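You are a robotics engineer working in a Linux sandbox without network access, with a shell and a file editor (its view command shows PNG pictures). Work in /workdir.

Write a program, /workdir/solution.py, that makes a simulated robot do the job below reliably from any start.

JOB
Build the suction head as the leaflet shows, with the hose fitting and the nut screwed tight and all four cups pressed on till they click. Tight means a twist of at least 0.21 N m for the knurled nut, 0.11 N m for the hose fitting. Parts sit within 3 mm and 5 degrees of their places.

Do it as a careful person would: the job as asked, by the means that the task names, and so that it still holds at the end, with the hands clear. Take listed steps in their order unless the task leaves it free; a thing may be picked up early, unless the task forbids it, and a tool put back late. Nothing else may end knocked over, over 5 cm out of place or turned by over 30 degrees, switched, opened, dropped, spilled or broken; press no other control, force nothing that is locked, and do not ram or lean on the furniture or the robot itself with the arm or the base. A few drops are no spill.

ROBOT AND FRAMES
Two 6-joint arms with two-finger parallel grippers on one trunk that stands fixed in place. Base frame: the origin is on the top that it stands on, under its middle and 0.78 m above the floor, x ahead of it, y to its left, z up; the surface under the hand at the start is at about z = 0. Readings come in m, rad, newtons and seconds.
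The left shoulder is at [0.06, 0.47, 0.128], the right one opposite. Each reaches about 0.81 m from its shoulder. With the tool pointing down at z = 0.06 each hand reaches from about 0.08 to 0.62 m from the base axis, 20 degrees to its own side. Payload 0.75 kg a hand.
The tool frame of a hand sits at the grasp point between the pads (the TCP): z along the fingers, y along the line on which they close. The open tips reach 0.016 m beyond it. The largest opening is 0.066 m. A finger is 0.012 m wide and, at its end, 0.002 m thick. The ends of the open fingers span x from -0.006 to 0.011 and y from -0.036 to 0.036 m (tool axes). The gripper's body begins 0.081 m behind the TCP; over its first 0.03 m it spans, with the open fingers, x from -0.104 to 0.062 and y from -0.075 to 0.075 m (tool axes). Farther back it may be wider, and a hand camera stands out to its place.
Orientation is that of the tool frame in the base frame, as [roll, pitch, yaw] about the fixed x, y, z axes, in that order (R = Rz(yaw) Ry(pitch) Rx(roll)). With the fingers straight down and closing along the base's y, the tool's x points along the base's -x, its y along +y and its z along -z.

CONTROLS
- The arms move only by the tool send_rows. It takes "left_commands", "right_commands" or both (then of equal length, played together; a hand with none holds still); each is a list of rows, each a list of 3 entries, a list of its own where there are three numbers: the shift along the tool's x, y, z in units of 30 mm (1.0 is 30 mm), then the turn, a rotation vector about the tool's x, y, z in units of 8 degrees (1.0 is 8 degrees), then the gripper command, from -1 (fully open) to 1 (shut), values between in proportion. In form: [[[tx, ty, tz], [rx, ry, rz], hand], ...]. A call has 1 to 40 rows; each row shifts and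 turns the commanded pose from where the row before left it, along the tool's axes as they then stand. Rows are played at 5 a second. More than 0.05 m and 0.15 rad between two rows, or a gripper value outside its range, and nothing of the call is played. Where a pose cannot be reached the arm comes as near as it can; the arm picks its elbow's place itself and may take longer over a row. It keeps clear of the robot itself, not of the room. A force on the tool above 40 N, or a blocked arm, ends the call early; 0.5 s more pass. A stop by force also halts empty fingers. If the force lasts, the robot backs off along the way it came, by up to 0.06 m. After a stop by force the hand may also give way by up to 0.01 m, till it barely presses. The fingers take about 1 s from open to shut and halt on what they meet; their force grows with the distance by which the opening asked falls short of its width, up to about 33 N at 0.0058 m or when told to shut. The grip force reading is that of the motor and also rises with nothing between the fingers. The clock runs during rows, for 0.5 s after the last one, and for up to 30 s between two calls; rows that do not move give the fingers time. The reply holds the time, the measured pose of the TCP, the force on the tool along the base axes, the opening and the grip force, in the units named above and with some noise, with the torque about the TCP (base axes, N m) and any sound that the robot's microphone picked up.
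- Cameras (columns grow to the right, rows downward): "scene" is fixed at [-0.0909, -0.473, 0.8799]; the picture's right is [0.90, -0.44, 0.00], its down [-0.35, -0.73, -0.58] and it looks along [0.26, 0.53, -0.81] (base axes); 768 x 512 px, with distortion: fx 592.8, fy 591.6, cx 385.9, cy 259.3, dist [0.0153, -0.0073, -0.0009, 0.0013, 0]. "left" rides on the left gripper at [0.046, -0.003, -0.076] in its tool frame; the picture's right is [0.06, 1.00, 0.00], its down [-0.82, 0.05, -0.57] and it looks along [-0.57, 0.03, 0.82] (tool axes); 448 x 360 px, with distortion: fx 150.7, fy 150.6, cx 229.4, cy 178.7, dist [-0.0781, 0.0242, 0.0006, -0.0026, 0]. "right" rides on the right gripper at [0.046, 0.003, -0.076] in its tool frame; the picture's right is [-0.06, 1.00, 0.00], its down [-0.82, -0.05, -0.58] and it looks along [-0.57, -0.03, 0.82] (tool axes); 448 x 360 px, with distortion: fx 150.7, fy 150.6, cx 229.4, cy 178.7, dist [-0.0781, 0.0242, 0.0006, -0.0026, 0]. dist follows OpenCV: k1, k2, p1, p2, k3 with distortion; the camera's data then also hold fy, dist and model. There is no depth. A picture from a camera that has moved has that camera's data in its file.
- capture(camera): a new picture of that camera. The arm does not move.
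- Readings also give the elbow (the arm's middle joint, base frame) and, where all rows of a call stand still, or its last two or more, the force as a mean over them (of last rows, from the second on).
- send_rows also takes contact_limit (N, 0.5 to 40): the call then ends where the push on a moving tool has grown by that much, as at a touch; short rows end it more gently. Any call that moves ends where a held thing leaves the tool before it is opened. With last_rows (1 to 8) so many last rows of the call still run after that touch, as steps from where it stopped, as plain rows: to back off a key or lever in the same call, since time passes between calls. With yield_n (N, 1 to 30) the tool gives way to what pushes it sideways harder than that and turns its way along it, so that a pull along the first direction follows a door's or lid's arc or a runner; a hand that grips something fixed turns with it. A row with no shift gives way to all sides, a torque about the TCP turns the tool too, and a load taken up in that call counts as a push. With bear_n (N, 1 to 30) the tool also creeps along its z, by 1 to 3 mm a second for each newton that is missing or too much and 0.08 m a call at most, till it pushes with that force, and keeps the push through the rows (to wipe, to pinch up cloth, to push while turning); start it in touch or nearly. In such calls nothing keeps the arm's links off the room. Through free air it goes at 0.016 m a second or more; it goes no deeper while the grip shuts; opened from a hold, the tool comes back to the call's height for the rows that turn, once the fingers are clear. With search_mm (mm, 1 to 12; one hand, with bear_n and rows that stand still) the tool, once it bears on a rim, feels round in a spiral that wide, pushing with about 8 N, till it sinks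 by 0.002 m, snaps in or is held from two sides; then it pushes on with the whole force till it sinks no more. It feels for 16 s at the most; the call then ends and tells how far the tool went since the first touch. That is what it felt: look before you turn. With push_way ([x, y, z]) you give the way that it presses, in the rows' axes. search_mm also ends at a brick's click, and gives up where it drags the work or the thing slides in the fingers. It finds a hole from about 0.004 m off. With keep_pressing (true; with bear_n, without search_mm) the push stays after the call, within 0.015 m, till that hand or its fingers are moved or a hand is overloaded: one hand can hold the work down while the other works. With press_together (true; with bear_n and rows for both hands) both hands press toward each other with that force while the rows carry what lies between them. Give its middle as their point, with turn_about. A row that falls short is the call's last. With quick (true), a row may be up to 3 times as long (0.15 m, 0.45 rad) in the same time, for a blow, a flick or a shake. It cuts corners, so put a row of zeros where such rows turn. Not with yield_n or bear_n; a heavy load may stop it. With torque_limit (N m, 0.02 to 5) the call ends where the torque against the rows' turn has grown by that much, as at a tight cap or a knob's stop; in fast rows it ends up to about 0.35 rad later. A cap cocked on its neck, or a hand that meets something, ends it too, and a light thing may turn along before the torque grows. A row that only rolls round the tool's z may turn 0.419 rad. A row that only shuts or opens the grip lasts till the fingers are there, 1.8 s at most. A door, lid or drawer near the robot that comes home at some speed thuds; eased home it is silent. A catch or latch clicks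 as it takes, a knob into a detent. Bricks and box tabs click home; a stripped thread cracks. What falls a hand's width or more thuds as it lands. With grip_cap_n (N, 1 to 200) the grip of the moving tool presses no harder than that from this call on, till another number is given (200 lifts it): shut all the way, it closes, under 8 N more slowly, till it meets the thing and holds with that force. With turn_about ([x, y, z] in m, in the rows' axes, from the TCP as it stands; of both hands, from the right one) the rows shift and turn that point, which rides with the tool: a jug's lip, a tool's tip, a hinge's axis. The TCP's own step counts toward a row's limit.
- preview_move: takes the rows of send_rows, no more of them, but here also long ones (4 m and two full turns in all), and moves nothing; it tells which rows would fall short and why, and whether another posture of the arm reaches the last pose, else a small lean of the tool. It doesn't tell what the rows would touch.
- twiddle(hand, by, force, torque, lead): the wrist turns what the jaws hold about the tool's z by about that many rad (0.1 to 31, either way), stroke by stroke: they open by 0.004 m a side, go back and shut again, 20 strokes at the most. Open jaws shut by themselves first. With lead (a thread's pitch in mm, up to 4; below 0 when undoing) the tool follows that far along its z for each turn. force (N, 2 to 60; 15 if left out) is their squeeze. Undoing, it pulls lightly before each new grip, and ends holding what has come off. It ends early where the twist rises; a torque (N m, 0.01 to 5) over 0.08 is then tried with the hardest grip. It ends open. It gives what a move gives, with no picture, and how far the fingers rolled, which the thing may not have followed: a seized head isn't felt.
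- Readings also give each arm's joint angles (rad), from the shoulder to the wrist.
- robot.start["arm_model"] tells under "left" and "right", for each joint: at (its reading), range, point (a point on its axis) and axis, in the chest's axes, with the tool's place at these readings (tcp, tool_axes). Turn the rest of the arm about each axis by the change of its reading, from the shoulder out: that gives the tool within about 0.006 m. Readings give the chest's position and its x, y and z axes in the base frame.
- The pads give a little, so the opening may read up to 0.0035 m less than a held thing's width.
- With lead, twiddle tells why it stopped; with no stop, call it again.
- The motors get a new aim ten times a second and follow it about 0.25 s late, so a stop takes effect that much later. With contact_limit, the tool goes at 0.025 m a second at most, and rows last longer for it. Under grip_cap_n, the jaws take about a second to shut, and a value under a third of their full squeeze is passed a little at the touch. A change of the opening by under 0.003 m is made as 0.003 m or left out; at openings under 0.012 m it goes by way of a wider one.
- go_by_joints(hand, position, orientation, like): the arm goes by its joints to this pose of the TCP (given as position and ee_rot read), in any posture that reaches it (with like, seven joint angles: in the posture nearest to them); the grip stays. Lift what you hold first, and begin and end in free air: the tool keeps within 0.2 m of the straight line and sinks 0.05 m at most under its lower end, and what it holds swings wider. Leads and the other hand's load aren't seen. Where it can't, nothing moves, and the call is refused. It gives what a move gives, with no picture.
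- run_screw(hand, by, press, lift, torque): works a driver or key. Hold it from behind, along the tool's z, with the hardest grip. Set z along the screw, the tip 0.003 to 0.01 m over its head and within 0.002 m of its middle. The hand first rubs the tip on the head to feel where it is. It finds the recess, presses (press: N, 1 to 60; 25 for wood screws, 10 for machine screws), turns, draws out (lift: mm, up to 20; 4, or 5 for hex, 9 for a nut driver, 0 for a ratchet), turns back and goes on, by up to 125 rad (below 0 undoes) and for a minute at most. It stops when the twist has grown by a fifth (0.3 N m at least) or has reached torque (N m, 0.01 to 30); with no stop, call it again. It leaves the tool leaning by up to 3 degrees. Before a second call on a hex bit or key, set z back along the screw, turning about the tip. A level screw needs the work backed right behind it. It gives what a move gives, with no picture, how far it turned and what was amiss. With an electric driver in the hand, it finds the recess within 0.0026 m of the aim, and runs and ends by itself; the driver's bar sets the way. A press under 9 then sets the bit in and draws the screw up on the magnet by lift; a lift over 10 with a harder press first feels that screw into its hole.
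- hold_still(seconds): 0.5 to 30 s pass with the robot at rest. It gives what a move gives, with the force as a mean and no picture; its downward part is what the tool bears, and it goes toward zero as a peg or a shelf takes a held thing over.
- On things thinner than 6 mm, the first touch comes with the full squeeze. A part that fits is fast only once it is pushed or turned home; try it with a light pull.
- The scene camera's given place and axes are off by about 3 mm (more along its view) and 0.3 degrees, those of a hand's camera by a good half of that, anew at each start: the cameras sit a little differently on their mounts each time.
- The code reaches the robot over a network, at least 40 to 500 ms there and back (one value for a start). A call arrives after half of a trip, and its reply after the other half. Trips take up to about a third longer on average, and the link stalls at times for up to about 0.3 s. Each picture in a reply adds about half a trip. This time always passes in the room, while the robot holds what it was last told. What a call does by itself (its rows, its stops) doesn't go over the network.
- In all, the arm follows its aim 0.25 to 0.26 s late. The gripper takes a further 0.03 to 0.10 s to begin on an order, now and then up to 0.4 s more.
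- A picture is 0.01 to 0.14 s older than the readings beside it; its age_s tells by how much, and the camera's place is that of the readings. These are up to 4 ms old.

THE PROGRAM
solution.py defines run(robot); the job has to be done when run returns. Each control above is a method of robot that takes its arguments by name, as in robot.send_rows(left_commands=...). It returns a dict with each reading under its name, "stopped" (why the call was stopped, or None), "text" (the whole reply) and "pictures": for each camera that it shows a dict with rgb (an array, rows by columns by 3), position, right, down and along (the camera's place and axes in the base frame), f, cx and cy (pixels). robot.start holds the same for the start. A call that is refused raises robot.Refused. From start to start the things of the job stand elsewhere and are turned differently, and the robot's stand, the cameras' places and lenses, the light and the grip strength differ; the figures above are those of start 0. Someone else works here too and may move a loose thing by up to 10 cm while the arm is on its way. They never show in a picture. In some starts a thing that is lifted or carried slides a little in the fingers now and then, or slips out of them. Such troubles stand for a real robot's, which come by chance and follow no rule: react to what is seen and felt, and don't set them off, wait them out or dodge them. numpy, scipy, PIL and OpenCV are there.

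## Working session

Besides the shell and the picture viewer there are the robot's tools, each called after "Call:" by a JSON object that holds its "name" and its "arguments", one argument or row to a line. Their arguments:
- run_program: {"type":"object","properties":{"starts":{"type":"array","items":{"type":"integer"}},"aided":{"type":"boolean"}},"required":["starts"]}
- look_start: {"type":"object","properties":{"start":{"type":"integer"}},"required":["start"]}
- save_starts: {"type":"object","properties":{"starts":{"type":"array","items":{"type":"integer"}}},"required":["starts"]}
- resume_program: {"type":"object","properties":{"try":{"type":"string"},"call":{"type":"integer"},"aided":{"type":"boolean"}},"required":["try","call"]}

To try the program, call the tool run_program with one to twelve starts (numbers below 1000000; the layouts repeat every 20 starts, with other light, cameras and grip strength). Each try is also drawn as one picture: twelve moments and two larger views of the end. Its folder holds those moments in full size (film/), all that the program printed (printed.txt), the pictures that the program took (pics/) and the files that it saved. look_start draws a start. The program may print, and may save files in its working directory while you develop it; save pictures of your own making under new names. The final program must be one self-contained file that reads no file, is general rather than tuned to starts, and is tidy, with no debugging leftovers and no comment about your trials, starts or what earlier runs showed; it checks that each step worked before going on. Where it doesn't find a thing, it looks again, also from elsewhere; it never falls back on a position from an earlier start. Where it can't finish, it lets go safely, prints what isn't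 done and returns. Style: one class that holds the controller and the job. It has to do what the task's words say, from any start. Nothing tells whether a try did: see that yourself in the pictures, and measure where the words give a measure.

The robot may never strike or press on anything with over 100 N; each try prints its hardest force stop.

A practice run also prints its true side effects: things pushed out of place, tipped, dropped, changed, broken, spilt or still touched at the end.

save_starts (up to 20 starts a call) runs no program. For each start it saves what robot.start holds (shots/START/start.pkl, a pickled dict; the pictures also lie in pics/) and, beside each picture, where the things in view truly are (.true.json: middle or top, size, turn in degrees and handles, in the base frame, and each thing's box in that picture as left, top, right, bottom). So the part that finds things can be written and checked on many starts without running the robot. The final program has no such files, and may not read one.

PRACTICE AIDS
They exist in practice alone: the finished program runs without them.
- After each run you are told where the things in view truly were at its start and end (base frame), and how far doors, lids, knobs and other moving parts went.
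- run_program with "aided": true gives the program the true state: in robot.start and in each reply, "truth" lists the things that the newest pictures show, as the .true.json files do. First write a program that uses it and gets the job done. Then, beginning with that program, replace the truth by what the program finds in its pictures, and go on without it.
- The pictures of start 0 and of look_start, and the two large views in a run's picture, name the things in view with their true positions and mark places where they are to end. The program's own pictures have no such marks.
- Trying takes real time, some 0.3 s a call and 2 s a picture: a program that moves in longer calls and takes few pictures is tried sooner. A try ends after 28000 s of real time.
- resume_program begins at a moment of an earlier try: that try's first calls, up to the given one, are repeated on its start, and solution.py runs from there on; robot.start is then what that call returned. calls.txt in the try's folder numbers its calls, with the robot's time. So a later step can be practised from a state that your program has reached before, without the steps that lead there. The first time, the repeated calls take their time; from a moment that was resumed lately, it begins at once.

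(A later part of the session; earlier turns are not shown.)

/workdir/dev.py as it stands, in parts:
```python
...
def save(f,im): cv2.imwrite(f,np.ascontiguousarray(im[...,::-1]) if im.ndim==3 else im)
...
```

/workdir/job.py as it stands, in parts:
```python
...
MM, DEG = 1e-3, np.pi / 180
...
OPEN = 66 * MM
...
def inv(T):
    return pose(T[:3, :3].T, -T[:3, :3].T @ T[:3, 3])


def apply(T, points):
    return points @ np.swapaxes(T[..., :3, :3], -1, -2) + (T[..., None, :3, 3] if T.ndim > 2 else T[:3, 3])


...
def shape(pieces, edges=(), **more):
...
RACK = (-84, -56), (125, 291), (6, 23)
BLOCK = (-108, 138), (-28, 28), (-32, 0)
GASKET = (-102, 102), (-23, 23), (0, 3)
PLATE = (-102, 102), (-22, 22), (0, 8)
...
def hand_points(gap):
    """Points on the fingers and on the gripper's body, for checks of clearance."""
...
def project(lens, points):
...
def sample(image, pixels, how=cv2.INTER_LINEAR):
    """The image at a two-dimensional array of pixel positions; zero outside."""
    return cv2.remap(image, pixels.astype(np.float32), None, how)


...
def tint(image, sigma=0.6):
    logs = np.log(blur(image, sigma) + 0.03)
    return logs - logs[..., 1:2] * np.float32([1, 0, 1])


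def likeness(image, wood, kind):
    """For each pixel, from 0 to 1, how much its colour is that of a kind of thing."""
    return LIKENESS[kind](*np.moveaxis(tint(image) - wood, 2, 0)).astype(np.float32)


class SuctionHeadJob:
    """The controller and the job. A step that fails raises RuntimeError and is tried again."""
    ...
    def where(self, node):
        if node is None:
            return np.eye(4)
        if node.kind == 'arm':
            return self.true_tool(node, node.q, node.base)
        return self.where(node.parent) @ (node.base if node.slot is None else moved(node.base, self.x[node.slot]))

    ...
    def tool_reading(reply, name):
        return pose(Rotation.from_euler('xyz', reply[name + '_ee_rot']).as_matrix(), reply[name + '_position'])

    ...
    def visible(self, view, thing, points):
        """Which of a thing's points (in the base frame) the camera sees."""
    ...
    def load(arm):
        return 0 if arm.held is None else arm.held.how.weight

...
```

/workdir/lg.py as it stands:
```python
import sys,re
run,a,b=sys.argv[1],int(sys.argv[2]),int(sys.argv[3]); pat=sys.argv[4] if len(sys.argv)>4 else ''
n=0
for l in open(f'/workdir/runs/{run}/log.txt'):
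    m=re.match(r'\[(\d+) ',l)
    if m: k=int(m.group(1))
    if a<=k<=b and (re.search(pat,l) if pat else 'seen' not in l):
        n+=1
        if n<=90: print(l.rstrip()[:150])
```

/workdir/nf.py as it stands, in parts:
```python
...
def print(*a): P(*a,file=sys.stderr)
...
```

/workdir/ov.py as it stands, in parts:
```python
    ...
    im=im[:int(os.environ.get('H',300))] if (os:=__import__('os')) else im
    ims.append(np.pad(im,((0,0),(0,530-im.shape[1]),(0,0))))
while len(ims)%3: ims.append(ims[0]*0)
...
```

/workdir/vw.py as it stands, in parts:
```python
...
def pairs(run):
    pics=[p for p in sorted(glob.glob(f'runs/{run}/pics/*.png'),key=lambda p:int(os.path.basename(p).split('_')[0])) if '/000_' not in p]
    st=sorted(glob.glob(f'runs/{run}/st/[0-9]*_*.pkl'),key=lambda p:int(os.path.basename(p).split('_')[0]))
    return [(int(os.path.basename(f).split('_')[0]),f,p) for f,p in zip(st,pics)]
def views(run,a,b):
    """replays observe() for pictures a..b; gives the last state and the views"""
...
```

View /workdir/runs/038_start108/pics/007_scene.png

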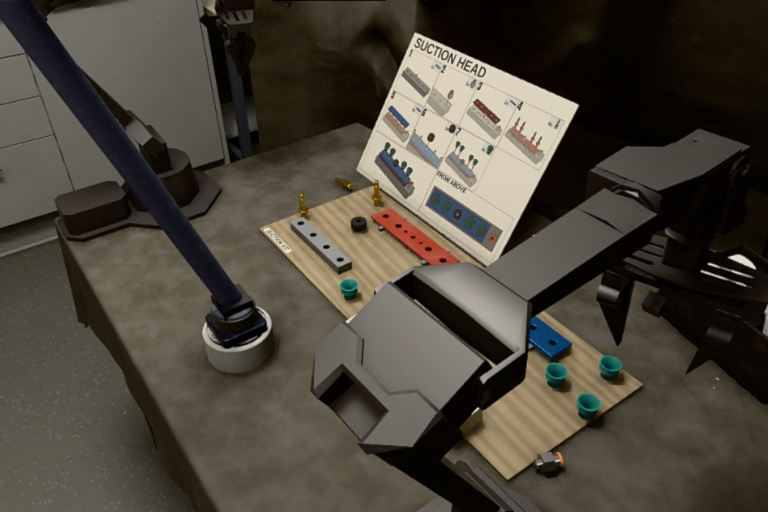

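```bash
cd /workdir; python3 lg.py 038_start103 380 640 | grep -v 'shows\|spot ' | cut -c1-160 | head -90
```

```text
[381 659s] sunk stem 0.77 0.0
[386 665s] STEP put in the stems cpu 43
[390 672s] inspect stem 315 0.5 [244.8 350.8   6. ] [-0.3 -0.3 -0. ] 0
[390 672s] fetch stem left 3.2 0.00011459665254114654
[398 685s] reach stem left error [-1.4 -2.5  1.3 -0.4  0.1  0.2]
[400 687s] take stem gap 0.0084 centred by -0.09583993291433664
[401 687s]    load stem 0.47 turn -0.9 [ 0.3  0.2 -0.9]
[404 692s]    load stem 0.41 turn -4.8 [-2.8 -0.4 -1.7]
[407 696s]    load stem 0.39 turn -3.7 [-3.3 -0.1  0.4]
[409 700s] line up stem [ 0.1  0.1 -0. ] [ 1.6  0.3 -0. ]
[413 708s] sunk stem 0.34 0.0
[418 714s] STEP put in the stems cpu 44
[422 719s] inspect stem 291 0.44 [294.8 355.8   6. ] [-0.1  0.   0.1] 0
[422 719s] fetch stem left 3.19 0.00011459665254114654
[430 732s] reach stem left error [-1.4 -4.8 -0.4  0.3 -0.9 -0.1]
[432 735s] take stem gap 0.0086 centred by -0.21
[433 735s]    load stem 0.54 turn -1.2 [ 0.6 -0.2 -1.5]
[436 740s]    load stem 0.43 turn -2.4 [-1.4  0.3  0.4]
[439 744s]    load stem 0.4 turn -3.6 [-2.7  0.2  0.6]
[441 748s] line up stem [-0.3 -0.1 -0.1] [ 2.2 -0.   0.9]
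[444 753s] sunk stem 0.95 0.0
[449 759s] STEP lay on the clamp plate cpu 46
[454 769s] fetch plate right 3.16 0.00011459665254114654
[462 781s] reach plate right error [-4.8  2.8 -1.6  0.2 -1.2 -0.4]
[464 784s] take plate gap 0.0437 centred by -0.23
[465 784s]    load plate [ 4.3 -0.  17.1] [-0.2 -0.3]
[467 787s] INJECT plate 0.41 [329.9 -74.2  92.8]
[469 790s] TROUBLE the plate was dropped on purpose
[470 791s] STEP recover cpu 47
[474 798s] seek plate scene 0.82 [332.3 -73.5   7.3]
[478 805s] mounted plate [ 0.1 -1.4] -0.05237676439740394 [-3.6  0.4 -5.7]
[478 805s] make sure plate True False
[479 806s] STEP lay on the clamp plate cpu 48
[483 812s] fetch plate left 2.56 0.00011459665254114654
[488 818s]    refit plate 126.0 0.83
[491 824s] reach plate left error [-9.1 -2.6 -4.9 -0.3 -2.  -0.3]
[493 827s] take plate gap 0.0451 centred by -0.46
[494 827s]    load plate [ 0.8 -0.2 18.5] [0.8 0. ]
[495 830s]    send_rows stopped in row 6 (left hand): the held thing left the tool
[495 830s] TROUBLE the plate slipped out of the fingers
[496 831s] STEP recover cpu 49
[501 839s] seek plate scene 0.82 [332.2 -73.5   7.3]
[502 841s] STEP lay on the clamp plate cpu 50
[506 847s] fetch plate right 2.25 0.00011459665254114654
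[514 862s] reach plate right error [ 1.1  2.8 -0.9  0.6  1.  -0.8]
[516 864s] take plate gap 0.0437 centred by -0.36
[517 864s]    load plate [ 1.9 -0.1 19.8] [0.5 0.1]
[520 870s] TROUBLE the stem is not where it was
[521 871s] STEP recover cpu 51
[524 876s]    load plate [ 1.7 -0.1 19.9] [1.4 0.2]
[527 880s]    load plate [ 2.2 -0.1 19.7] [-1.6  0. ]
[529 884s] line up plate [ 0.4 -0.3 -0.3] [ 2.2 -0.4  4. ]
[541 903s] make sure stem False False
[566 941s] STEP put in the stems cpu 55
[570 946s] inspect stem 49 0.2 [222.2  80.9  38. ] [-0.2 -1.   0. ] 0
[594 981s] route 15 3.0
[595 987s]    send_rows stopped in row 13 (left hand): the force on the tool passed its limit at 59 N (the readings are from after the stop)
[595 987s] TROUBLE the left arm was stopped on its way
[596 988s] STEP recover cpu 60
[601 994s] STEP put in the stems cpu 60
[601 994s] route 6 -3.19
[602 997s]    send_rows stopped in row 13 (left hand): the force on the tool passed its limit at 67 N (the readings are from after the stop)
[602 997s] TROUBLE the left arm was stopped on its way
[603 998s] STEP recover cpu 60
[608 1004s] STEP put in the stems cpu 60
[608 1004s] route 5 -2.01
[609 1009s]    send_rows stopped in row 23 (left hand): the force on the tool passed its limit at 42 N (the readings are from after the stop)
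[609 1009s] TROUBLE the left arm was stopped on its way
[610 1010s] STEP recover cpu 60
[612 1012s] route 5 -1.27
[615 1020s] STEP put in the stems cpu 61
[616 1024s]    send_rows stopped in row 13 (left hand): the force on the tool passed its limit at 69 N (the readings are from after the stop)
```

```bash
cd /workdir; python3 lg.py 038_start103 570 760 'stopped|route|TROUB' | cut -c1-130 | head -50; H=420 python3 ov.py 038_start103 517 520 539 541 568 570 593 597 599
```

```text
[594 981s] route 15 3.0
[595 987s]    send_rows stopped in row 13 (left hand): the force on the tool passed its limit at 59 N (the readings are from after
[595 987s] TROUBLE the left arm was stopped on its way
[601 994s] route 6 -3.19
[602 997s]    send_rows stopped in row 13 (left hand): the force on the tool passed its limit at 67 N (the readings are from after
[602 997s] TROUBLE the left arm was stopped on its way
[608 1004s] route 5 -2.01
[609 1009s]    send_rows stopped in row 23 (left hand): the force on the tool passed its limit at 42 N (the readings are from afte
[609 1009s] TROUBLE the left arm was stopped on its way
[612 1012s] route 5 -1.27
[616 1024s]    send_rows stopped in row 13 (left hand): the force on the tool passed its limit at 69 N (the readings are from afte
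[616 1024s] TROUBLE the left arm was stopped on its way
[623 1035s]    send_rows stopped in row 12 (left hand): the force on the tool passed its limit at 118 N (the readings are from aft
[623 1035s] TROUBLE the left arm was stopped on its way
[629 1042s] route 5 -3.01
[630 1047s]    send_rows stopped in row 23 (left hand): the force on the tool passed its limit at 52 N (the readings are from afte
[630 1047s] TROUBLE the left arm was stopped on its way
[637 1058s]    send_rows stopped in row 10 (left hand): the force on the tool passed its limit at 85 N (the readings are from afte
[637 1058s] TROUBLE the left arm was stopped on its way
[644 1068s]    send_rows stopped in row 13 (left hand): the force on the tool passed its limit at 56 N (the readings are from afte
[644 1068s] TROUBLE the left arm was stopped on its way
[653 1083s] route 16 3.0
[654 1086s]    send_rows stopped in row 11 (left hand): the force on the tool passed its limit at 40 N (the readings are from afte
[654 1086s] TROUBLE the left arm was stopped on its way
[663 1103s]    send_rows stopped in row 6 (left hand): the force on the tool passed its limit at 76 N (the readings are from after
[663 1103s] TROUBLE the left arm was stopped on its way
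[672 1120s]    send_rows stopped in row 6 (left hand): the force on the tool passed its limit at 40 N (the readings are from after
[672 1120s] TROUBLE the left arm was stopped on its way
[681 1143s]    send_rows stopped in row 37 (left hand): the arm was blocked (forearm on something outside) {'the left forearm lean
[681 1143s] TROUBLE the left arm was stopped on its way
[689 1157s] TROUBLE a place cannot be looked atTraceback (most recent call last):
  File "/workdir/ov.py", line 20, in <module>
    cv2.imwrite('v/ov.png',np.vstack([np.hstack(ims[i:i+3]) for i in range(0,len(ims),3)]))
                                      ~~~~~~~~~^^^^^^^^^^^^
    return _nx.concatenate(arrs, 1, dtype=dtype, casting=casting)
           ~~~~~~~~~~~~~~~^^^^^^^^^^^^^^^^^^^^^^^^^^^^^^^^^^^^^^^
ValueError: all the input array dimensions except for the concatenation axis must match exactly, but along dimension 0, the array at index 0 has size 420 and the array at index 1 has size 353
```

View /workdir/v/ov.png

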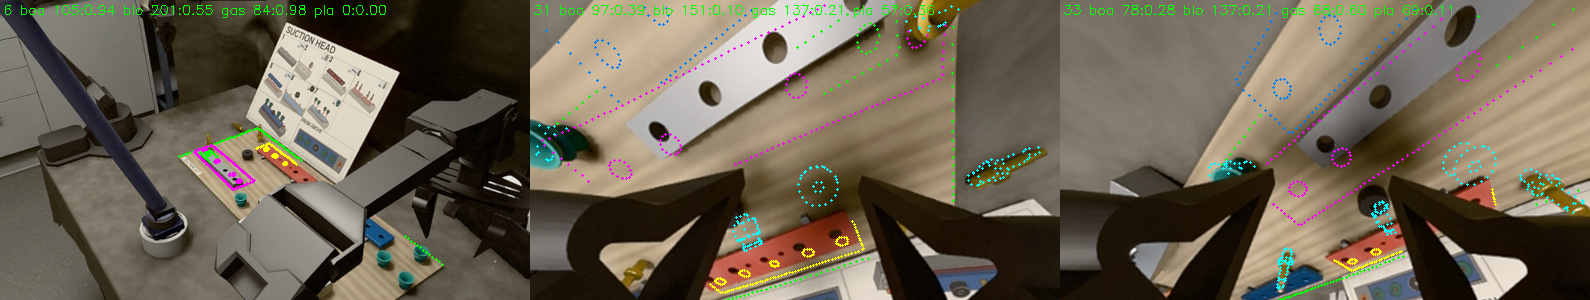

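```bash
cd /workdir; sed -i 's/ims.append(np.pad(im,((0,0),(0,530-im.shape\[1\]),(0,0))))/ims.append(np.pad(im,((0,int(os.environ.get("H",300))-im.shape[0]),(0,530-im.shape[1]),(0,0))))/' ov.py; H=360 python3 ov.py 038_start103 517 520 524 539 541 568 570 593 599 && echo ok
```

```text
ok
```

View /workdir/v/ov.png

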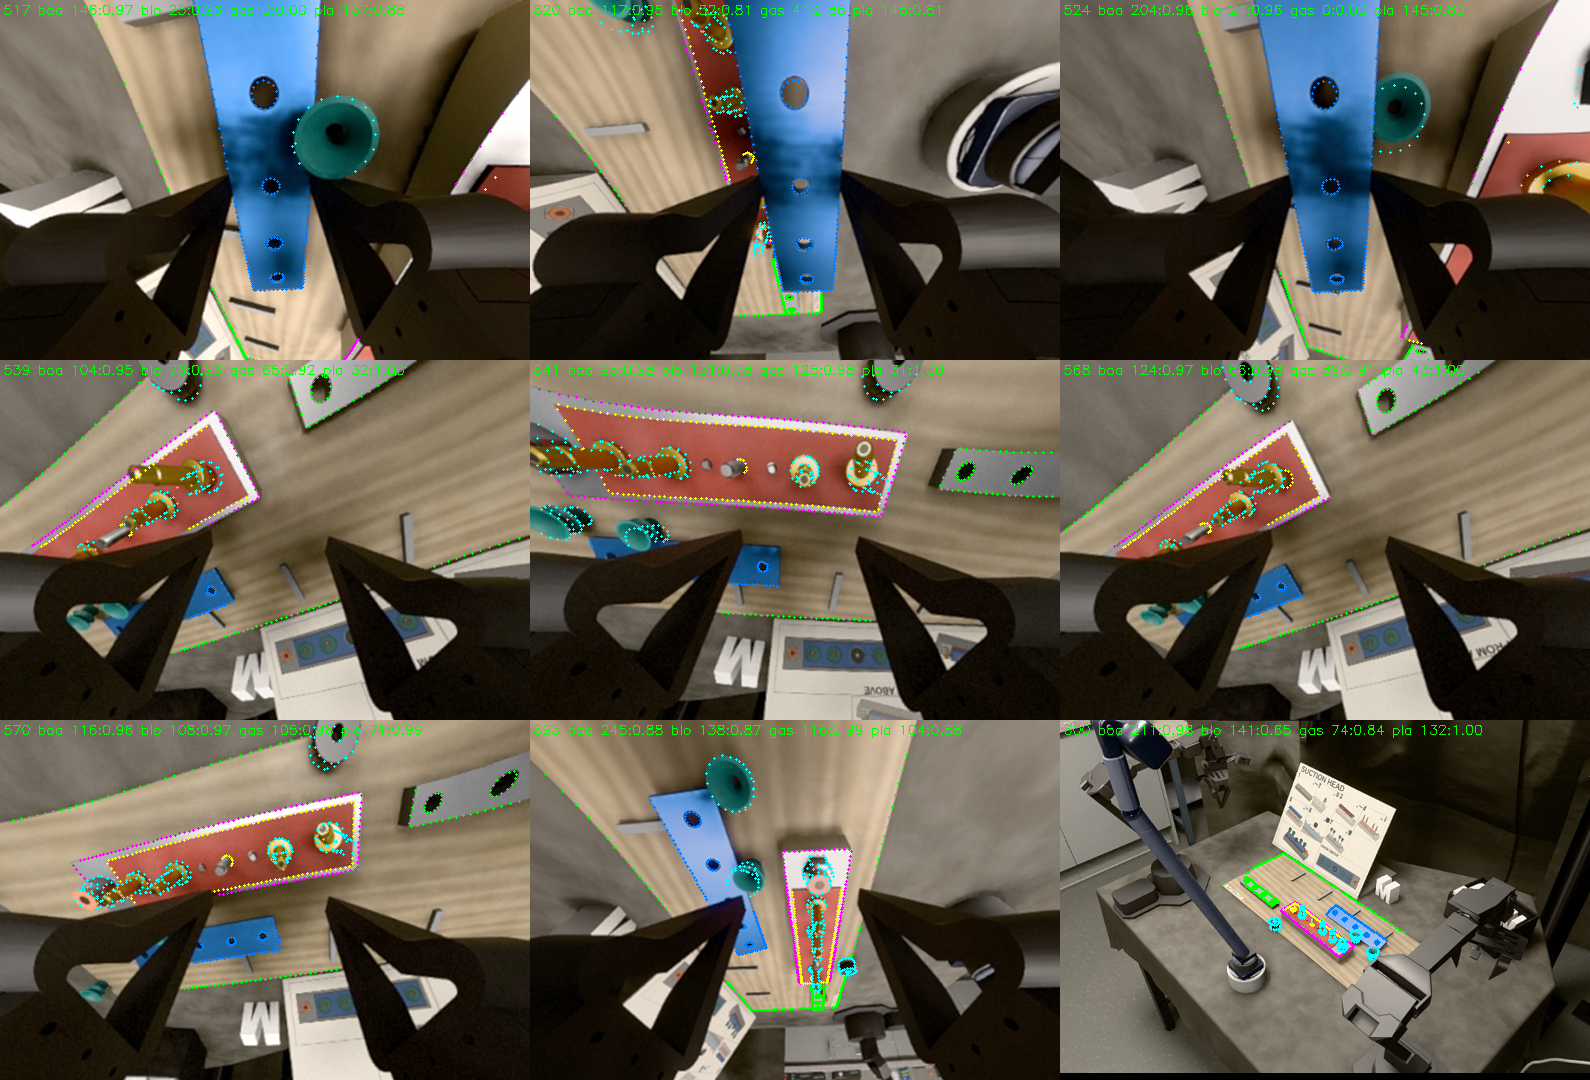

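```bash
cd /workdir; cat c3.py; python3 c3.py 038_start103 592 626 | cut -c1-200; H=360 python3 ov.py 038_start103 447 474 476 478 481 488 491 494 501 && echo ok
```

```text
import sys,pickle,numpy as np
np.set_printoptions(precision=1,suppress=True,linewidth=200)
run,a,b=sys.argv[1],int(sys.argv[2]),int(sys.argv[3])
start,calls=pickle.load(open(f'runs/{run}/calls.pkl','rb'))
for n,k,kw,r in calls:
    if a<=n<=b:
        arm=[x for x in('left','right') if x+'_commands' in kw or kw.get('hand')==x or kw.get('camera')==x]
        if k=='capture' or not arm: print(n,k,kw); continue
        h=arm[0]; rows=kw.get(h+'_commands')
        s=np.sum([x[0] for x in rows],0)*30 if rows else ''
        print(n,k,h,len(rows or ()),s,{x:y for x,y in kw.items() if 'commands' not in x and k=='send_rows'} or '','pos',np.array(r[h+'_position'])*1000,'rot',np.degrees(r[h+'_ee_rot']),'F',np.array(r[h+'_force']),'gap',r[h+'_finger_gap'],(r['stopped'] or '')[:50],r.get('heard',''))
592 send_rows right 13 [  48.3 -106.2   10.8]  pos [ 243.  -132.7  114.7] rot [-179.7   15.1  -91.3] F [ 6.9 10.   0.4] gap 0.0658  
593 capture {'camera': 'right'}
594 send_rows right 12 [ 274.1 -214.3 -161.5]  pos [ 265.2 -467.   231.8] rot [-179.3    0.8 -164. ] F [ 7.7 -0.1  4.6] gap 0.0658  
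595 send_rows left 23 [-234.4   60.8  183.5]  pos [427.  589.7 284. ] rot [-178.7    0.3 -164.3] F [13.4  4.4  6.4] gap 0.066 stopped in row 13 (left hand): the force on the to 
596 hold_still {'seconds': 0.5}
597 send_rows left 2 [0. 0. 0.]  pos [426.6 589.9 284.2] rot [-178.7    0.3 -164.3] F [12.5  3.4  4.3] gap 0.066  
598 go_by_joints left 0   pos [426.3 590.  284.2] rot [-178.7    0.2 -164.3] F [ 0.3  1.  -0.3] gap 0.066  
599 send_rows left 7 [ 169.8 -115.2   48.9]  pos [265.  466.9 236.7] rot [-179.2    1.2  164. ] F [ 6.1 -0.2  4.7] gap 0.066  
600 capture {'camera': 'scene'}
601 hold_still {'seconds': 0.5}
602 send_rows left 24 [-224.5  202.   178.9]  pos [555.4 539.5 234.9] rot [-177.6   19.5  160.2] F [8.  3.8 5.7] gap 0.066 stopped in row 13 (left hand): the force on the to 
603 hold_still {'seconds': 0.5}
604 send_rows left 2 [0. 0. 0.]  pos [555.3 539.  234.9] rot [-177.5   19.5  160.5] F [5.4 2.4 3.7] gap 0.066  
605 go_by_joints left 0   pos [555.3 539.  235. ] rot [-177.5   19.5  160.5] F [6.8 1.  2.4] gap 0.066  
606 send_rows left 9 [ 241.8 -160.1  -38.5]  pos [265.9 465.5 239.6] rot [-179.     1.5  163.8] F [7.  0.4 3.7] gap 0.066  
607 capture {'camera': 'scene'}
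608 hold_still {'seconds': 0.5}
609 send_rows left 26 [-234.2 -158.6  184.9]  pos [535.3 522.5 163.7] rot [-176.1  -11.   -67.2] F [-1.9 -3.3  2.5] gap 0.066 stopped in row 23 (left hand): the force on the to 
610 hold_still {'seconds': 0.5}
611 send_rows left 2 [0. 0. 0.]  pos [534.1 521.7 164.1] rot [-176.4  -11.   -67.5] F [ 5.4  0.2 -2. ] gap 0.066  
612 go_by_joints left 0   pos [534.1 521.7 164.1] rot [-176.4  -11.   -67.6] F [-0.4  0.4 -0.6] gap 0.066  
613 send_rows left 29 [ 61.4 273.9 -92.7]  pos [261.6 468.1 235.8] rot [-178.8    0.9  164.1] F [-6.3  0.8 -3.8] gap 0.066  
614 capture {'camera': 'scene'}
615 hold_still {'seconds': 0.5}
616 send_rows left 19 [-112.8  304.6  149.5]  pos [554.7 510.8 199.6] rot [-172.5   34.7  130.5] F [7.8 3.  3.4] gap 0.066 stopped in row 13 (left hand): the force on the to 
617 hold_still {'seconds': 0.5}
618 send_rows left 2 [0. 0. 0.]  pos [554.6 510.7 199.5] rot [-172.5   34.8  130.6] F [5.6 1.8 2.8] gap 0.066  
619 go_by_joints left 0   pos [554.3 511.2 198.7] rot [-172.6   34.5  130.5] F [4.9 1.6 1.1] gap 0.066  
620 send_rows left 13 [ 152.6 -229.6  -52.9]  pos [261.4 464.5 235.7] rot [-178.8    1.1  163.8] F [-5.8  0.4 -4.5] gap 0.066  
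621 capture {'camera': 'scene'}
622 hold_still {'seconds': 0.5}
623 send_rows left 17 [-344.8   66.5  131.2]  pos [508.9 549.9 212. ] rot [-178.4    0.6 -156.7] F [4.7 1.  3. ] gap 0.066 stopped in row 12 (left hand): the force on the to 
624 hold_still {'seconds': 0.5}
625 send_rows left 2 [0. 0. 0.]  pos [509.1 549.9 211.9] rot [-178.4    0.7 -156.7] F [4.3 0.5 2. ] gap 0.066  
626 go_by_joints left 0   pos [509.1 549.9 211.8] rot [-178.4    0.7 -156.7] F [ 0.9  0.  -0.7] gap 0.066  
ok
```

View /workdir/v/ov.png

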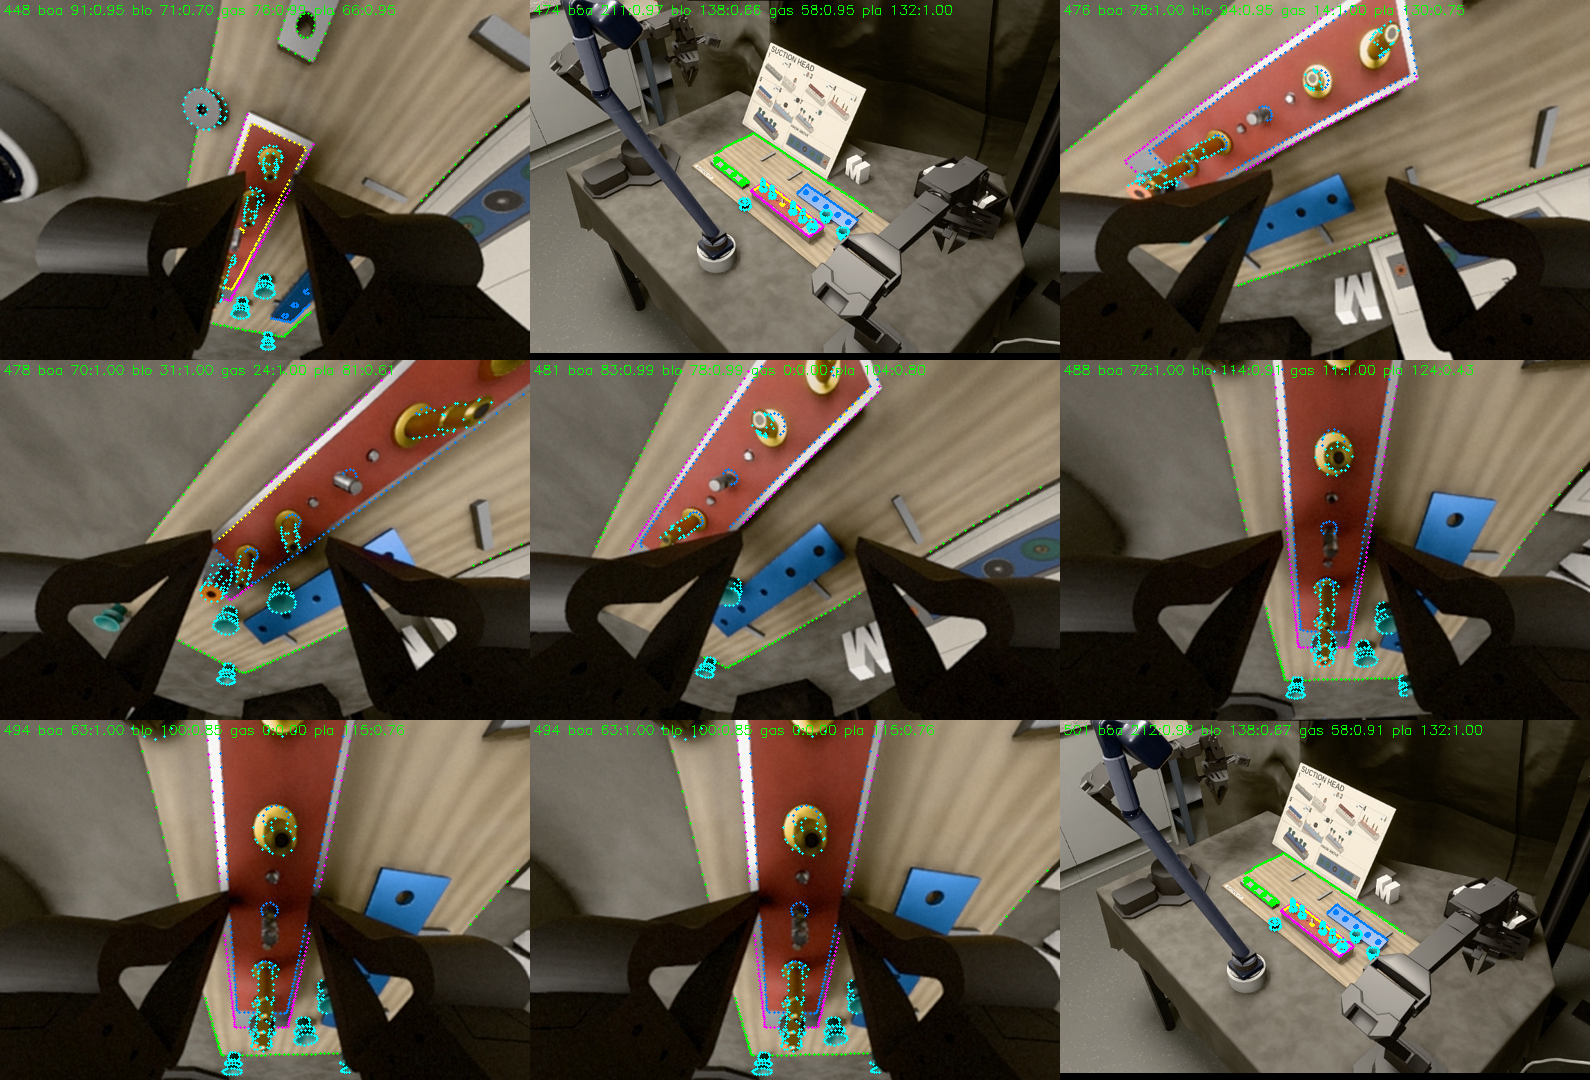

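```bash
cd /workdir; python3 lg.py 038_start103 593 594 'spot' | cut -c1-130; ls runs/038_start103/film; python3 - <<'E'
from PIL import Image
import glob
f=sorted(glob.glob('/workdir/runs/038_start103/film/*'))
ims=[Image.open(x).convert('RGB') for x in f[-4:]]
print([i.size for i in ims])
W=Image.new('RGB',(1560,1040))
for k,i in enumerate(ims): W.paste(i.resize((780,520)),(780*(k%2),520*(k//2)))
W.save('/workdir/v/a.png')
E
```

```text
[594 981s] spot stem [594.1 531.5  50. ] 0.12 2 0.21 107
[594 981s] spot stem [199.5 261.3  12. ] 0.09 -73 0.09 91
[594 981s] spot stem [532.1 549.4  50. ] 0.08 -2 0.09 86
[594 981s] spot stem [202.3 -34.   12. ] 0.07 -139 0.04 93
00_0s.png
01_58s.png
02_131s.png
03_207s.png
04_334s.png
05_478s.png
06_719s.png
07_839s.png
08_951s.png
09_1030s.png
10_1111s.png
11_1165s.png
[(640, 400), (640, 400), (640, 400), (640, 400)]
```

View /workdir/v/a.png

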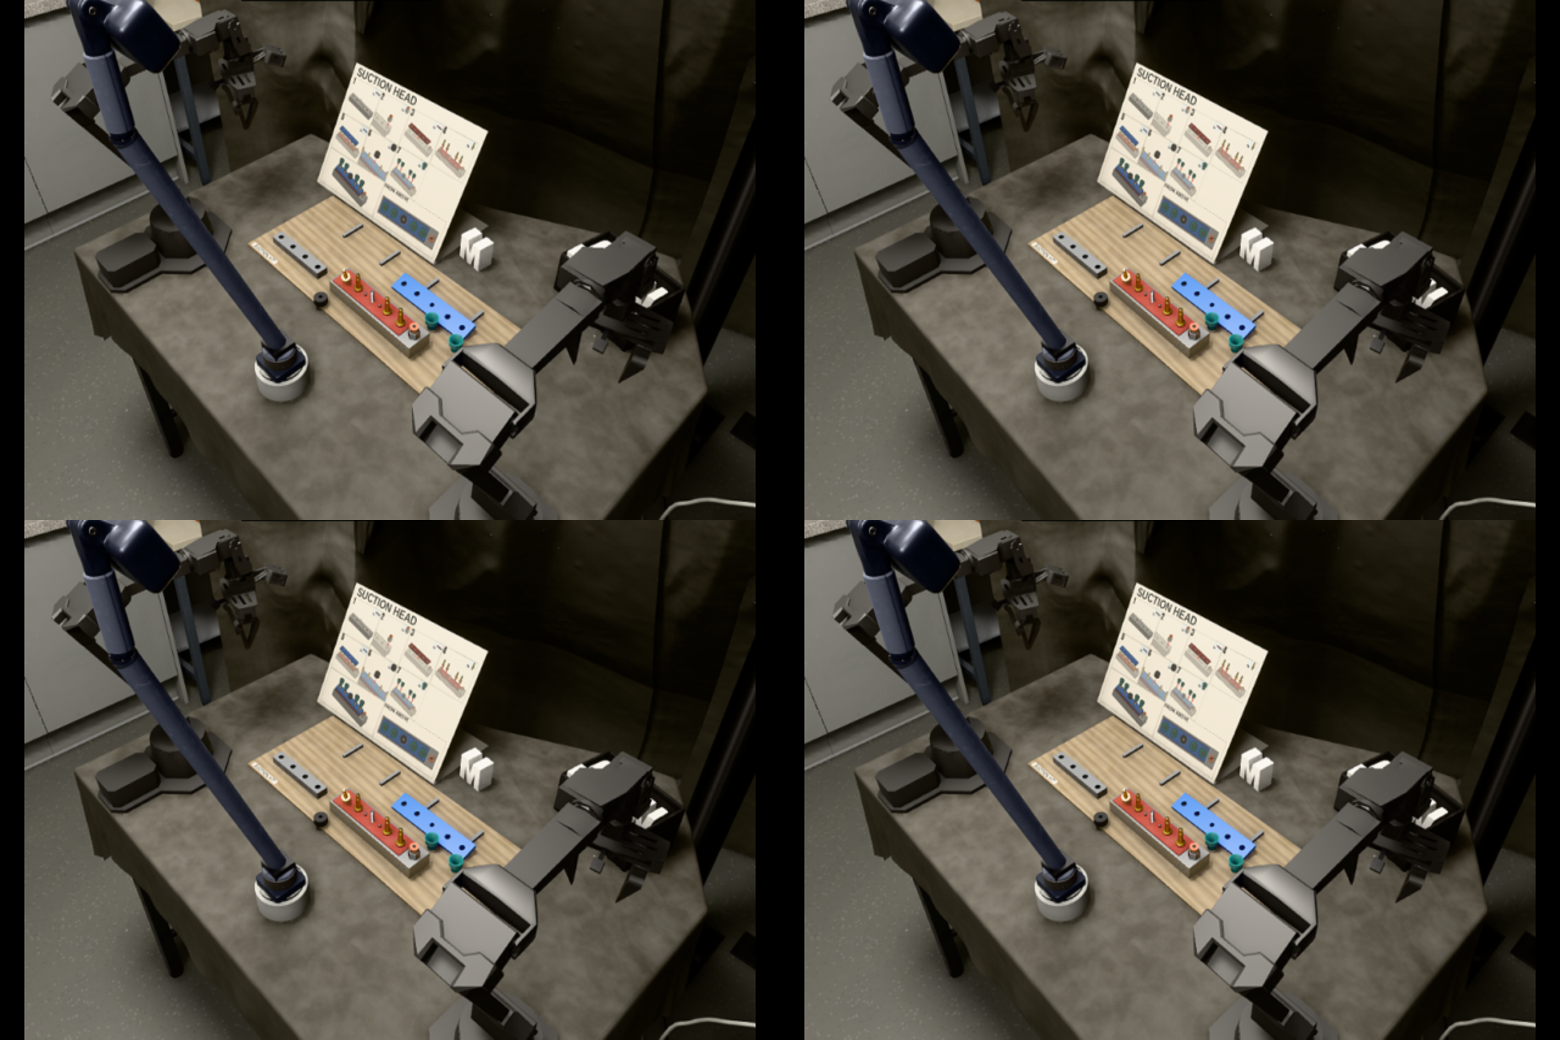

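```bash
cd /workdir; cat > h1.py <<'E'
import json,glob,pickle,numpy as np,job
from job import *
np.set_printoptions(precision=0,suppress=True,linewidth=200)
P=[];B=[]
for k in range(20):
    th={}
    for f in glob.glob(f'shots/{k}/pics/*.true.json'):
        for x in json.load(open(f))['things']: th[(x['name'],tuple(x['centre']))]=x
    b=[np.array(c) for (n,c) in th if n=='suction kit board'][0]; B.append(b)
    for (n,c) in th:
        if n in('cup stem','bellows cup','knurled nut','hose fitting','manifold block'): P.append(np.r_[np.array(c)-b,c])
P=np.array(P)*1000; print('board',np.min(B,0)*1000,np.max(B,0)*1000); print('rel/abs',P.min(0),P.max(0))
print({n for n,c in th})
pts=hand_points(OPEN); ext=[]
for d in sorted(glob.glob('runs/03[0-4]_start*')):
    try: start,calls=pickle.load(open(d+'/calls.pkl','rb'))
    except Exception: continue
    W=[]
    for n,k,kw,r in calls:
        for h in('left','right'):
            if h+'_position' in r: W.append(apply(SuctionHeadJob.tool_reading(r,h),pts))
    W=np.vstack(W); ext.append([W[:,0].max(),W[:,1].max(),W[:,1].min(),(W[:,:2]@[.56,.83]).max(),(W[:,:2]@[.56,-.83]).max()])
print(np.sort(abs(np.array(ext)),0)[[0,len(ext)//2,-5,-2,-1]]*1000)
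E
python3 h1.py
```

```text
Traceback (most recent call last):
  File "/workdir/h1.py", line 9, in <module>
    b=[np.array(c) for (n,c) in th if n=='suction kit board'][0]; B.append(b)
      ~~~~~~~~~~~~~~~~~~~~~~~~~~~~~~~~~~~~~~~~~~~~~~~~~~~~~~~^^^
IndexError: list index out of range
```

```bash
cd /workdir; for k in 0 8 13; do python3 -c "
import json,glob
print({x['name'] for f in glob.glob('shots/$k/pics/*.true.json') for x in json.load(open(f))['things']})"; done; sed -i "s/    b=\[np.array(c) for (n,c) in th if n=='suction kit board'\]\[0\]; B.append(b)/    b=[np.array(c) for (n,c) in th if n=='suction kit board']\n    if not b: continue\n    b=b[0]; B.append(b)/" h1.py; python3 h1.py
```

```text
{'letter a', 'fibre gasket', 'knurled nut', 'bellows cup', 'manifold block', 'suction head leaflet', 'hose fitting', 'clamp plate', 'cup stem', 'suction kit board'}
{'knurled nut', 'letter m', 'cup stem', 'manifold block', 'fibre gasket', 'hose fitting', 'suction head leaflet', 'bellows cup', 'clamp plate', 'suction kit board'}
{'knurled nut', 'cup stem', 'letter r', 'suction head leaflet', 'fibre gasket', 'suction kit board', 'clamp plate', 'hose fitting', 'bellows cup', 'manifold block'}
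board [282. -82.  12.] [342.  32.  12.]
rel/abs [-171. -356.   -4.  122. -422.    8.] [154. 379.  25. 485. 411.  37.]
{'knurled nut', 'letter m', 'suction head leaflet', 'manifold block', 'bellows cup', 'hose fitting', 'suction kit board', 'cup stem', 'clamp plate', 'fibre gasket'}
[[448. 558. 560. 637. 636.]
 [564. 562. 563. 643. 657.]
 [631. 564. 567. 679. 738.]
 [663. 566. 575. 733. 753.]
 [669. 597. 584. 735. 785.]]
```

```bash
cd /workdir; cat ed.py; cat > h2.py <<'E'
# colour share of slabs in all pictures where they fit well
import sys,glob,re,vw,job,wrap,cv2,numpy as np,pickle
from job import *
def colour(J,view,t):
    xs,ys=np.meshgrid(np.linspace(.04,.96,24),[.1,.25,.75,.9]); f=t.shape
    top=dict(block=0,gasket=3*MM,plate=8*MM)[t.kind]
    pts=np.c_[f.low[0]+xs.ravel()*(f.high-f.low)[0],f.low[1]+ys.ravel()*(f.high-f.low)[1],np.full(xs.size,top)]
    pts=apply(J.where(t),pts); pts=pts[J.visible(view,t,pts)]
    if len(pts)<1: return 0,0
    px=project(view.lens,apply(inv(J.where(view.camera)),pts))
    return len(pts),sample(likeness(view.image,view.wood,t.kind),px[None]).mean()
out=[]
for run in sys.argv[1:]:
    prs=vw.pairs(run); sel=prs[:11]+prs[11::7]
    for n,f,p in sel:
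        J,(v,)=vw.views(run,n,n)
        for t in J.slabs[1:]:
            if not t.lost and v.scores[t][0]>=40: out.append((run,n,v.camera.name,t.kind,*v.scores[t],*colour(J,v,t),t.parent.kind,J.gasket.seat is not None))
pickle.dump(out,open('v/h2_%s.pkl'%sys.argv[1],'wb'))
E
R=$(ls runs | grep '^034_start'); A=$(echo "$R" | head -6); B=$(echo "$R" | tail -6); (time python3 h2.py $A) 2>&1 | grep real & python3 h2.py $B; wait; python3 - <<'E'
import pickle,glob,numpy as np
o=sum((pickle.load(open(f,'rb')) for f in glob.glob('/workdir/v/h2_*.pkl')),[])
for kind in('block','gasket','plate'):
  for mounted in (False,True):
    r=[x for x in o if x[3]==kind and x[5]>.55 and x[6]>=10 and x[9]==mounted]
    c=np.array([x[7] for x in r]); print(kind,mounted,len(r),np.percentile(c,[0,1,5,20,50]).round(2),[(x[0][-2:],x[1],x[2],x[6],round(float(x[7]),2)) for x in sorted(r,key=lambda x:x[7])[:4]])
E
```

```text
def sub(f,a,b,n=1):
    f=f if '/' in f else '/workdir/src/'+f
    s=open(f).read(); assert s.count(a)>=1,(f,a); open(f,'w').write(s.replace(a,b) if n==0 else s.replace(a,b,n))
def between(f,a,b,new):
    f=f if '/' in f else '/workdir/src/'+f
    s=open(f).read(); i=s.index(a); j=s.index(b,i) if b else len(s); open(f,'w').write(s[:i]+new+s[j:])
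real	0m30.282s
block False 185 [0.35 0.37 0.57 0.81 0.99] [('80', 14, 'left', 40, 0.35), ('96', 136, 'left', 48, 0.37), ('77', 14, 'left', 37, 0.37), ('79', 58, 'right', 50, 0.38)]
block True 29 [0.   0.03 0.29 0.61 0.69] [('88', 453, 'left', 16, 0.0), ('85', 336, 'left', 13, 0.12), ('80', 188, 'right', 11, 0.55), ('96', 811, 'right', 10, 0.6)]
gasket False 166 [0.49 0.55 0.71 0.86 0.95] [('85', 275, 'left', 80, 0.49), ('85', 188, 'left', 84, 0.52), ('85', 163, 'left', 85, 0.57), ('79', 106, 'right', 96, 0.68)]
gasket True 25 [0.7  0.73 0.82 0.86 0.93] [('96', 374, 'right', 49, 0.7), ('79', 241, 'left', 53, 0.82), ('92', 244, 'right', 40, 0.83), ('77', 277, 'right', 39, 0.83)]
plate False 147 [0.06 0.28 0.79 0.87 0.95] [('92', 80, 'right', 95, 0.06), ('96', 86, 'right', 69, 0.1), ('88', 81, 'right', 70, 0.49), ('85', 19, 'right', 42, 0.76)]
plate True 92 [0.   0.27 0.48 0.64 0.84] [('87', 425, 'scene', 96, 0.0), ('85', 470, 'right', 63, 0.3), ('87', 707, 'right', 53, 0.38), ('92', 592, 'right', 43, 0.42)]
```

```bash
cd /workdir; cat > mv.py <<'E'
"""mv.py run:n ... : raw pictures side by side"""
import sys,vw,cv2,numpy as np,os
ims=[]
for a in sys.argv[1:]:
    run,n=a.split(':'); run=run if '_' in run else '034_start'+run
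    m,f,p=[x for x in vw.pairs(run) if x[0]>=int(n)][0]; im=cv2.imread(p); im=cv2.resize(im,(400,int(400*im.shape[0]/im.shape[1])),interpolation=cv2.INTER_AREA)
    im=np.pad(im,((0,322-im.shape[0]),(0,0),(0,0))); cv2.putText(im,f'{run[-3:]} {m}',(3,14),0,.5,(0,255,0),1); ims.append(im)
while len(ims)%4: ims.append(ims[0]*0)
cv2.imwrite('v/a.png',np.vstack([np.hstack(ims[i:i+4]) for i in range(0,len(ims),4)]))
E
python3 mv.py 92:80 96:86 87:425 85:470
```

```text
(no output)
```

View /workdir/v/a.png

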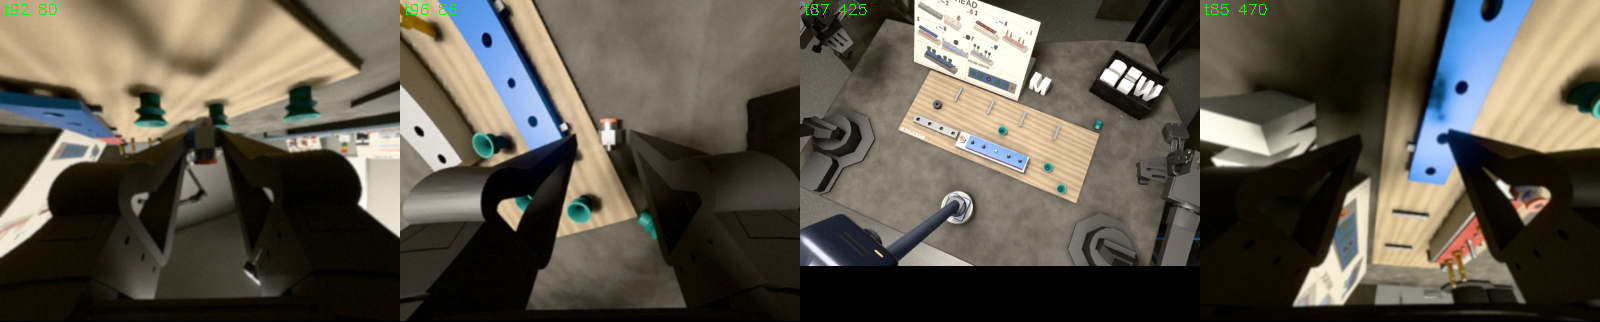

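```bash
cd /workdir; cat > h3.py <<'E'
import sys,glob,re,vw,job,wrap,cv2,numpy as np,pickle
from job import *
def colour(J,view,t,form):
    xs,ys=np.meshgrid(np.linspace(.04,.96,24),[.1,.25,.75,.9]); f=np.array(form)*MM
    pts=np.c_[f[0,0]+xs.ravel()*np.ptp(f[0]),f[1,0]+ys.ravel()*np.ptp(f[1]),np.full(xs.size,f[2,1])]
    pts=apply(J.where(t),pts); pts=pts[J.visible(view,t,pts)]
    if len(pts)<20: return None
    px=project(view.lens,apply(inv(J.where(view.camera)),pts))
    return np.median(sample(tint(view.image)-view.wood,px[None])[0],0)
out=[]
for run in sys.argv[1:]:
    prs=vw.pairs(run); sel=prs[:11]+prs[11::5]
    for n,f,p in sel:
        J,(v,)=vw.views(run,n,n)
        for t,k,form in zip(J.slabs,('rack','block','gasket','plate'),(RACK,BLOCK,GASKET,PLATE)):
            if not t.lost and v.scores[t][0]>=40 and v.scores[t][1]>.6:
                c=colour(J,v,t,form)
                if c is not None: out.append((run,n,k,c))
pickle.dump(out,open('v/h3_%s.pkl'%sys.argv[1],'wb'))
E
R=$(ls runs | grep '^03[34]_start'); A=$(echo "$R" | head -12); B=$(echo "$R" | tail -12); python3 h3.py $A & python3 h3.py $B; wait; python3 - <<'E'
import pickle,glob,numpy as np
np.set_printoptions(precision=2,suppress=True,linewidth=200)
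o=sum((pickle.load(open(f,'rb')) for f in glob.glob('/workdir/v/h3_*.pkl')),[])
for kind in('rack','block','gasket','plate'):
    c=np.array([x[3] for x in o if x[2]==kind]); c=np.c_[c,c[:,2]-c[:,0]]; print(kind,len(c)); print(np.percentile(c,[0,1,5,50,95,99,100],axis=0).T)
E
```

```text
rack 416
[[-0.18 -0.14 -0.13 -0.12 -0.11 -0.09 -0.08]
 [-1.31 -0.69 -0.38  0.06  0.35  0.4   0.48]
 [ 0.11  0.17  0.18  0.21  0.24  0.25  0.28]
 [ 0.19  0.26  0.29  0.33  0.37  0.38  0.46]]
block 383
[[-0.19 -0.15 -0.14 -0.12 -0.1  -0.07  0.28]
 [-1.13 -0.58 -0.35  0.15  0.53  0.72  0.9 ]
 [ 0.14  0.16  0.18  0.2   0.24  0.25  0.28]
 [-0.04  0.25  0.29  0.33  0.37  0.4   0.48]]
gasket 442
[[ 0.37  0.48  0.53  0.67  0.9   1.01  1.07]
 [-1.76 -1.56 -1.24 -0.53 -0.36 -0.24 -0.18]
 [-0.45 -0.36 -0.18  0.03  0.08  0.1   0.12]
 [-1.44 -1.31 -1.08 -0.63 -0.46 -0.39 -0.3 ]]
plate 585
[[-1.79 -1.72 -1.67 -1.22 -0.64 -0.38 -0.27]
 [-1.35 -1.14 -1.01 -0.75 -0.16  0.06  0.3 ]
 [ 0.29  0.52  0.62  0.71  0.77  0.79  0.84]
 [ 0.56  0.92  1.26  1.93  2.42  2.5   2.53]]
```

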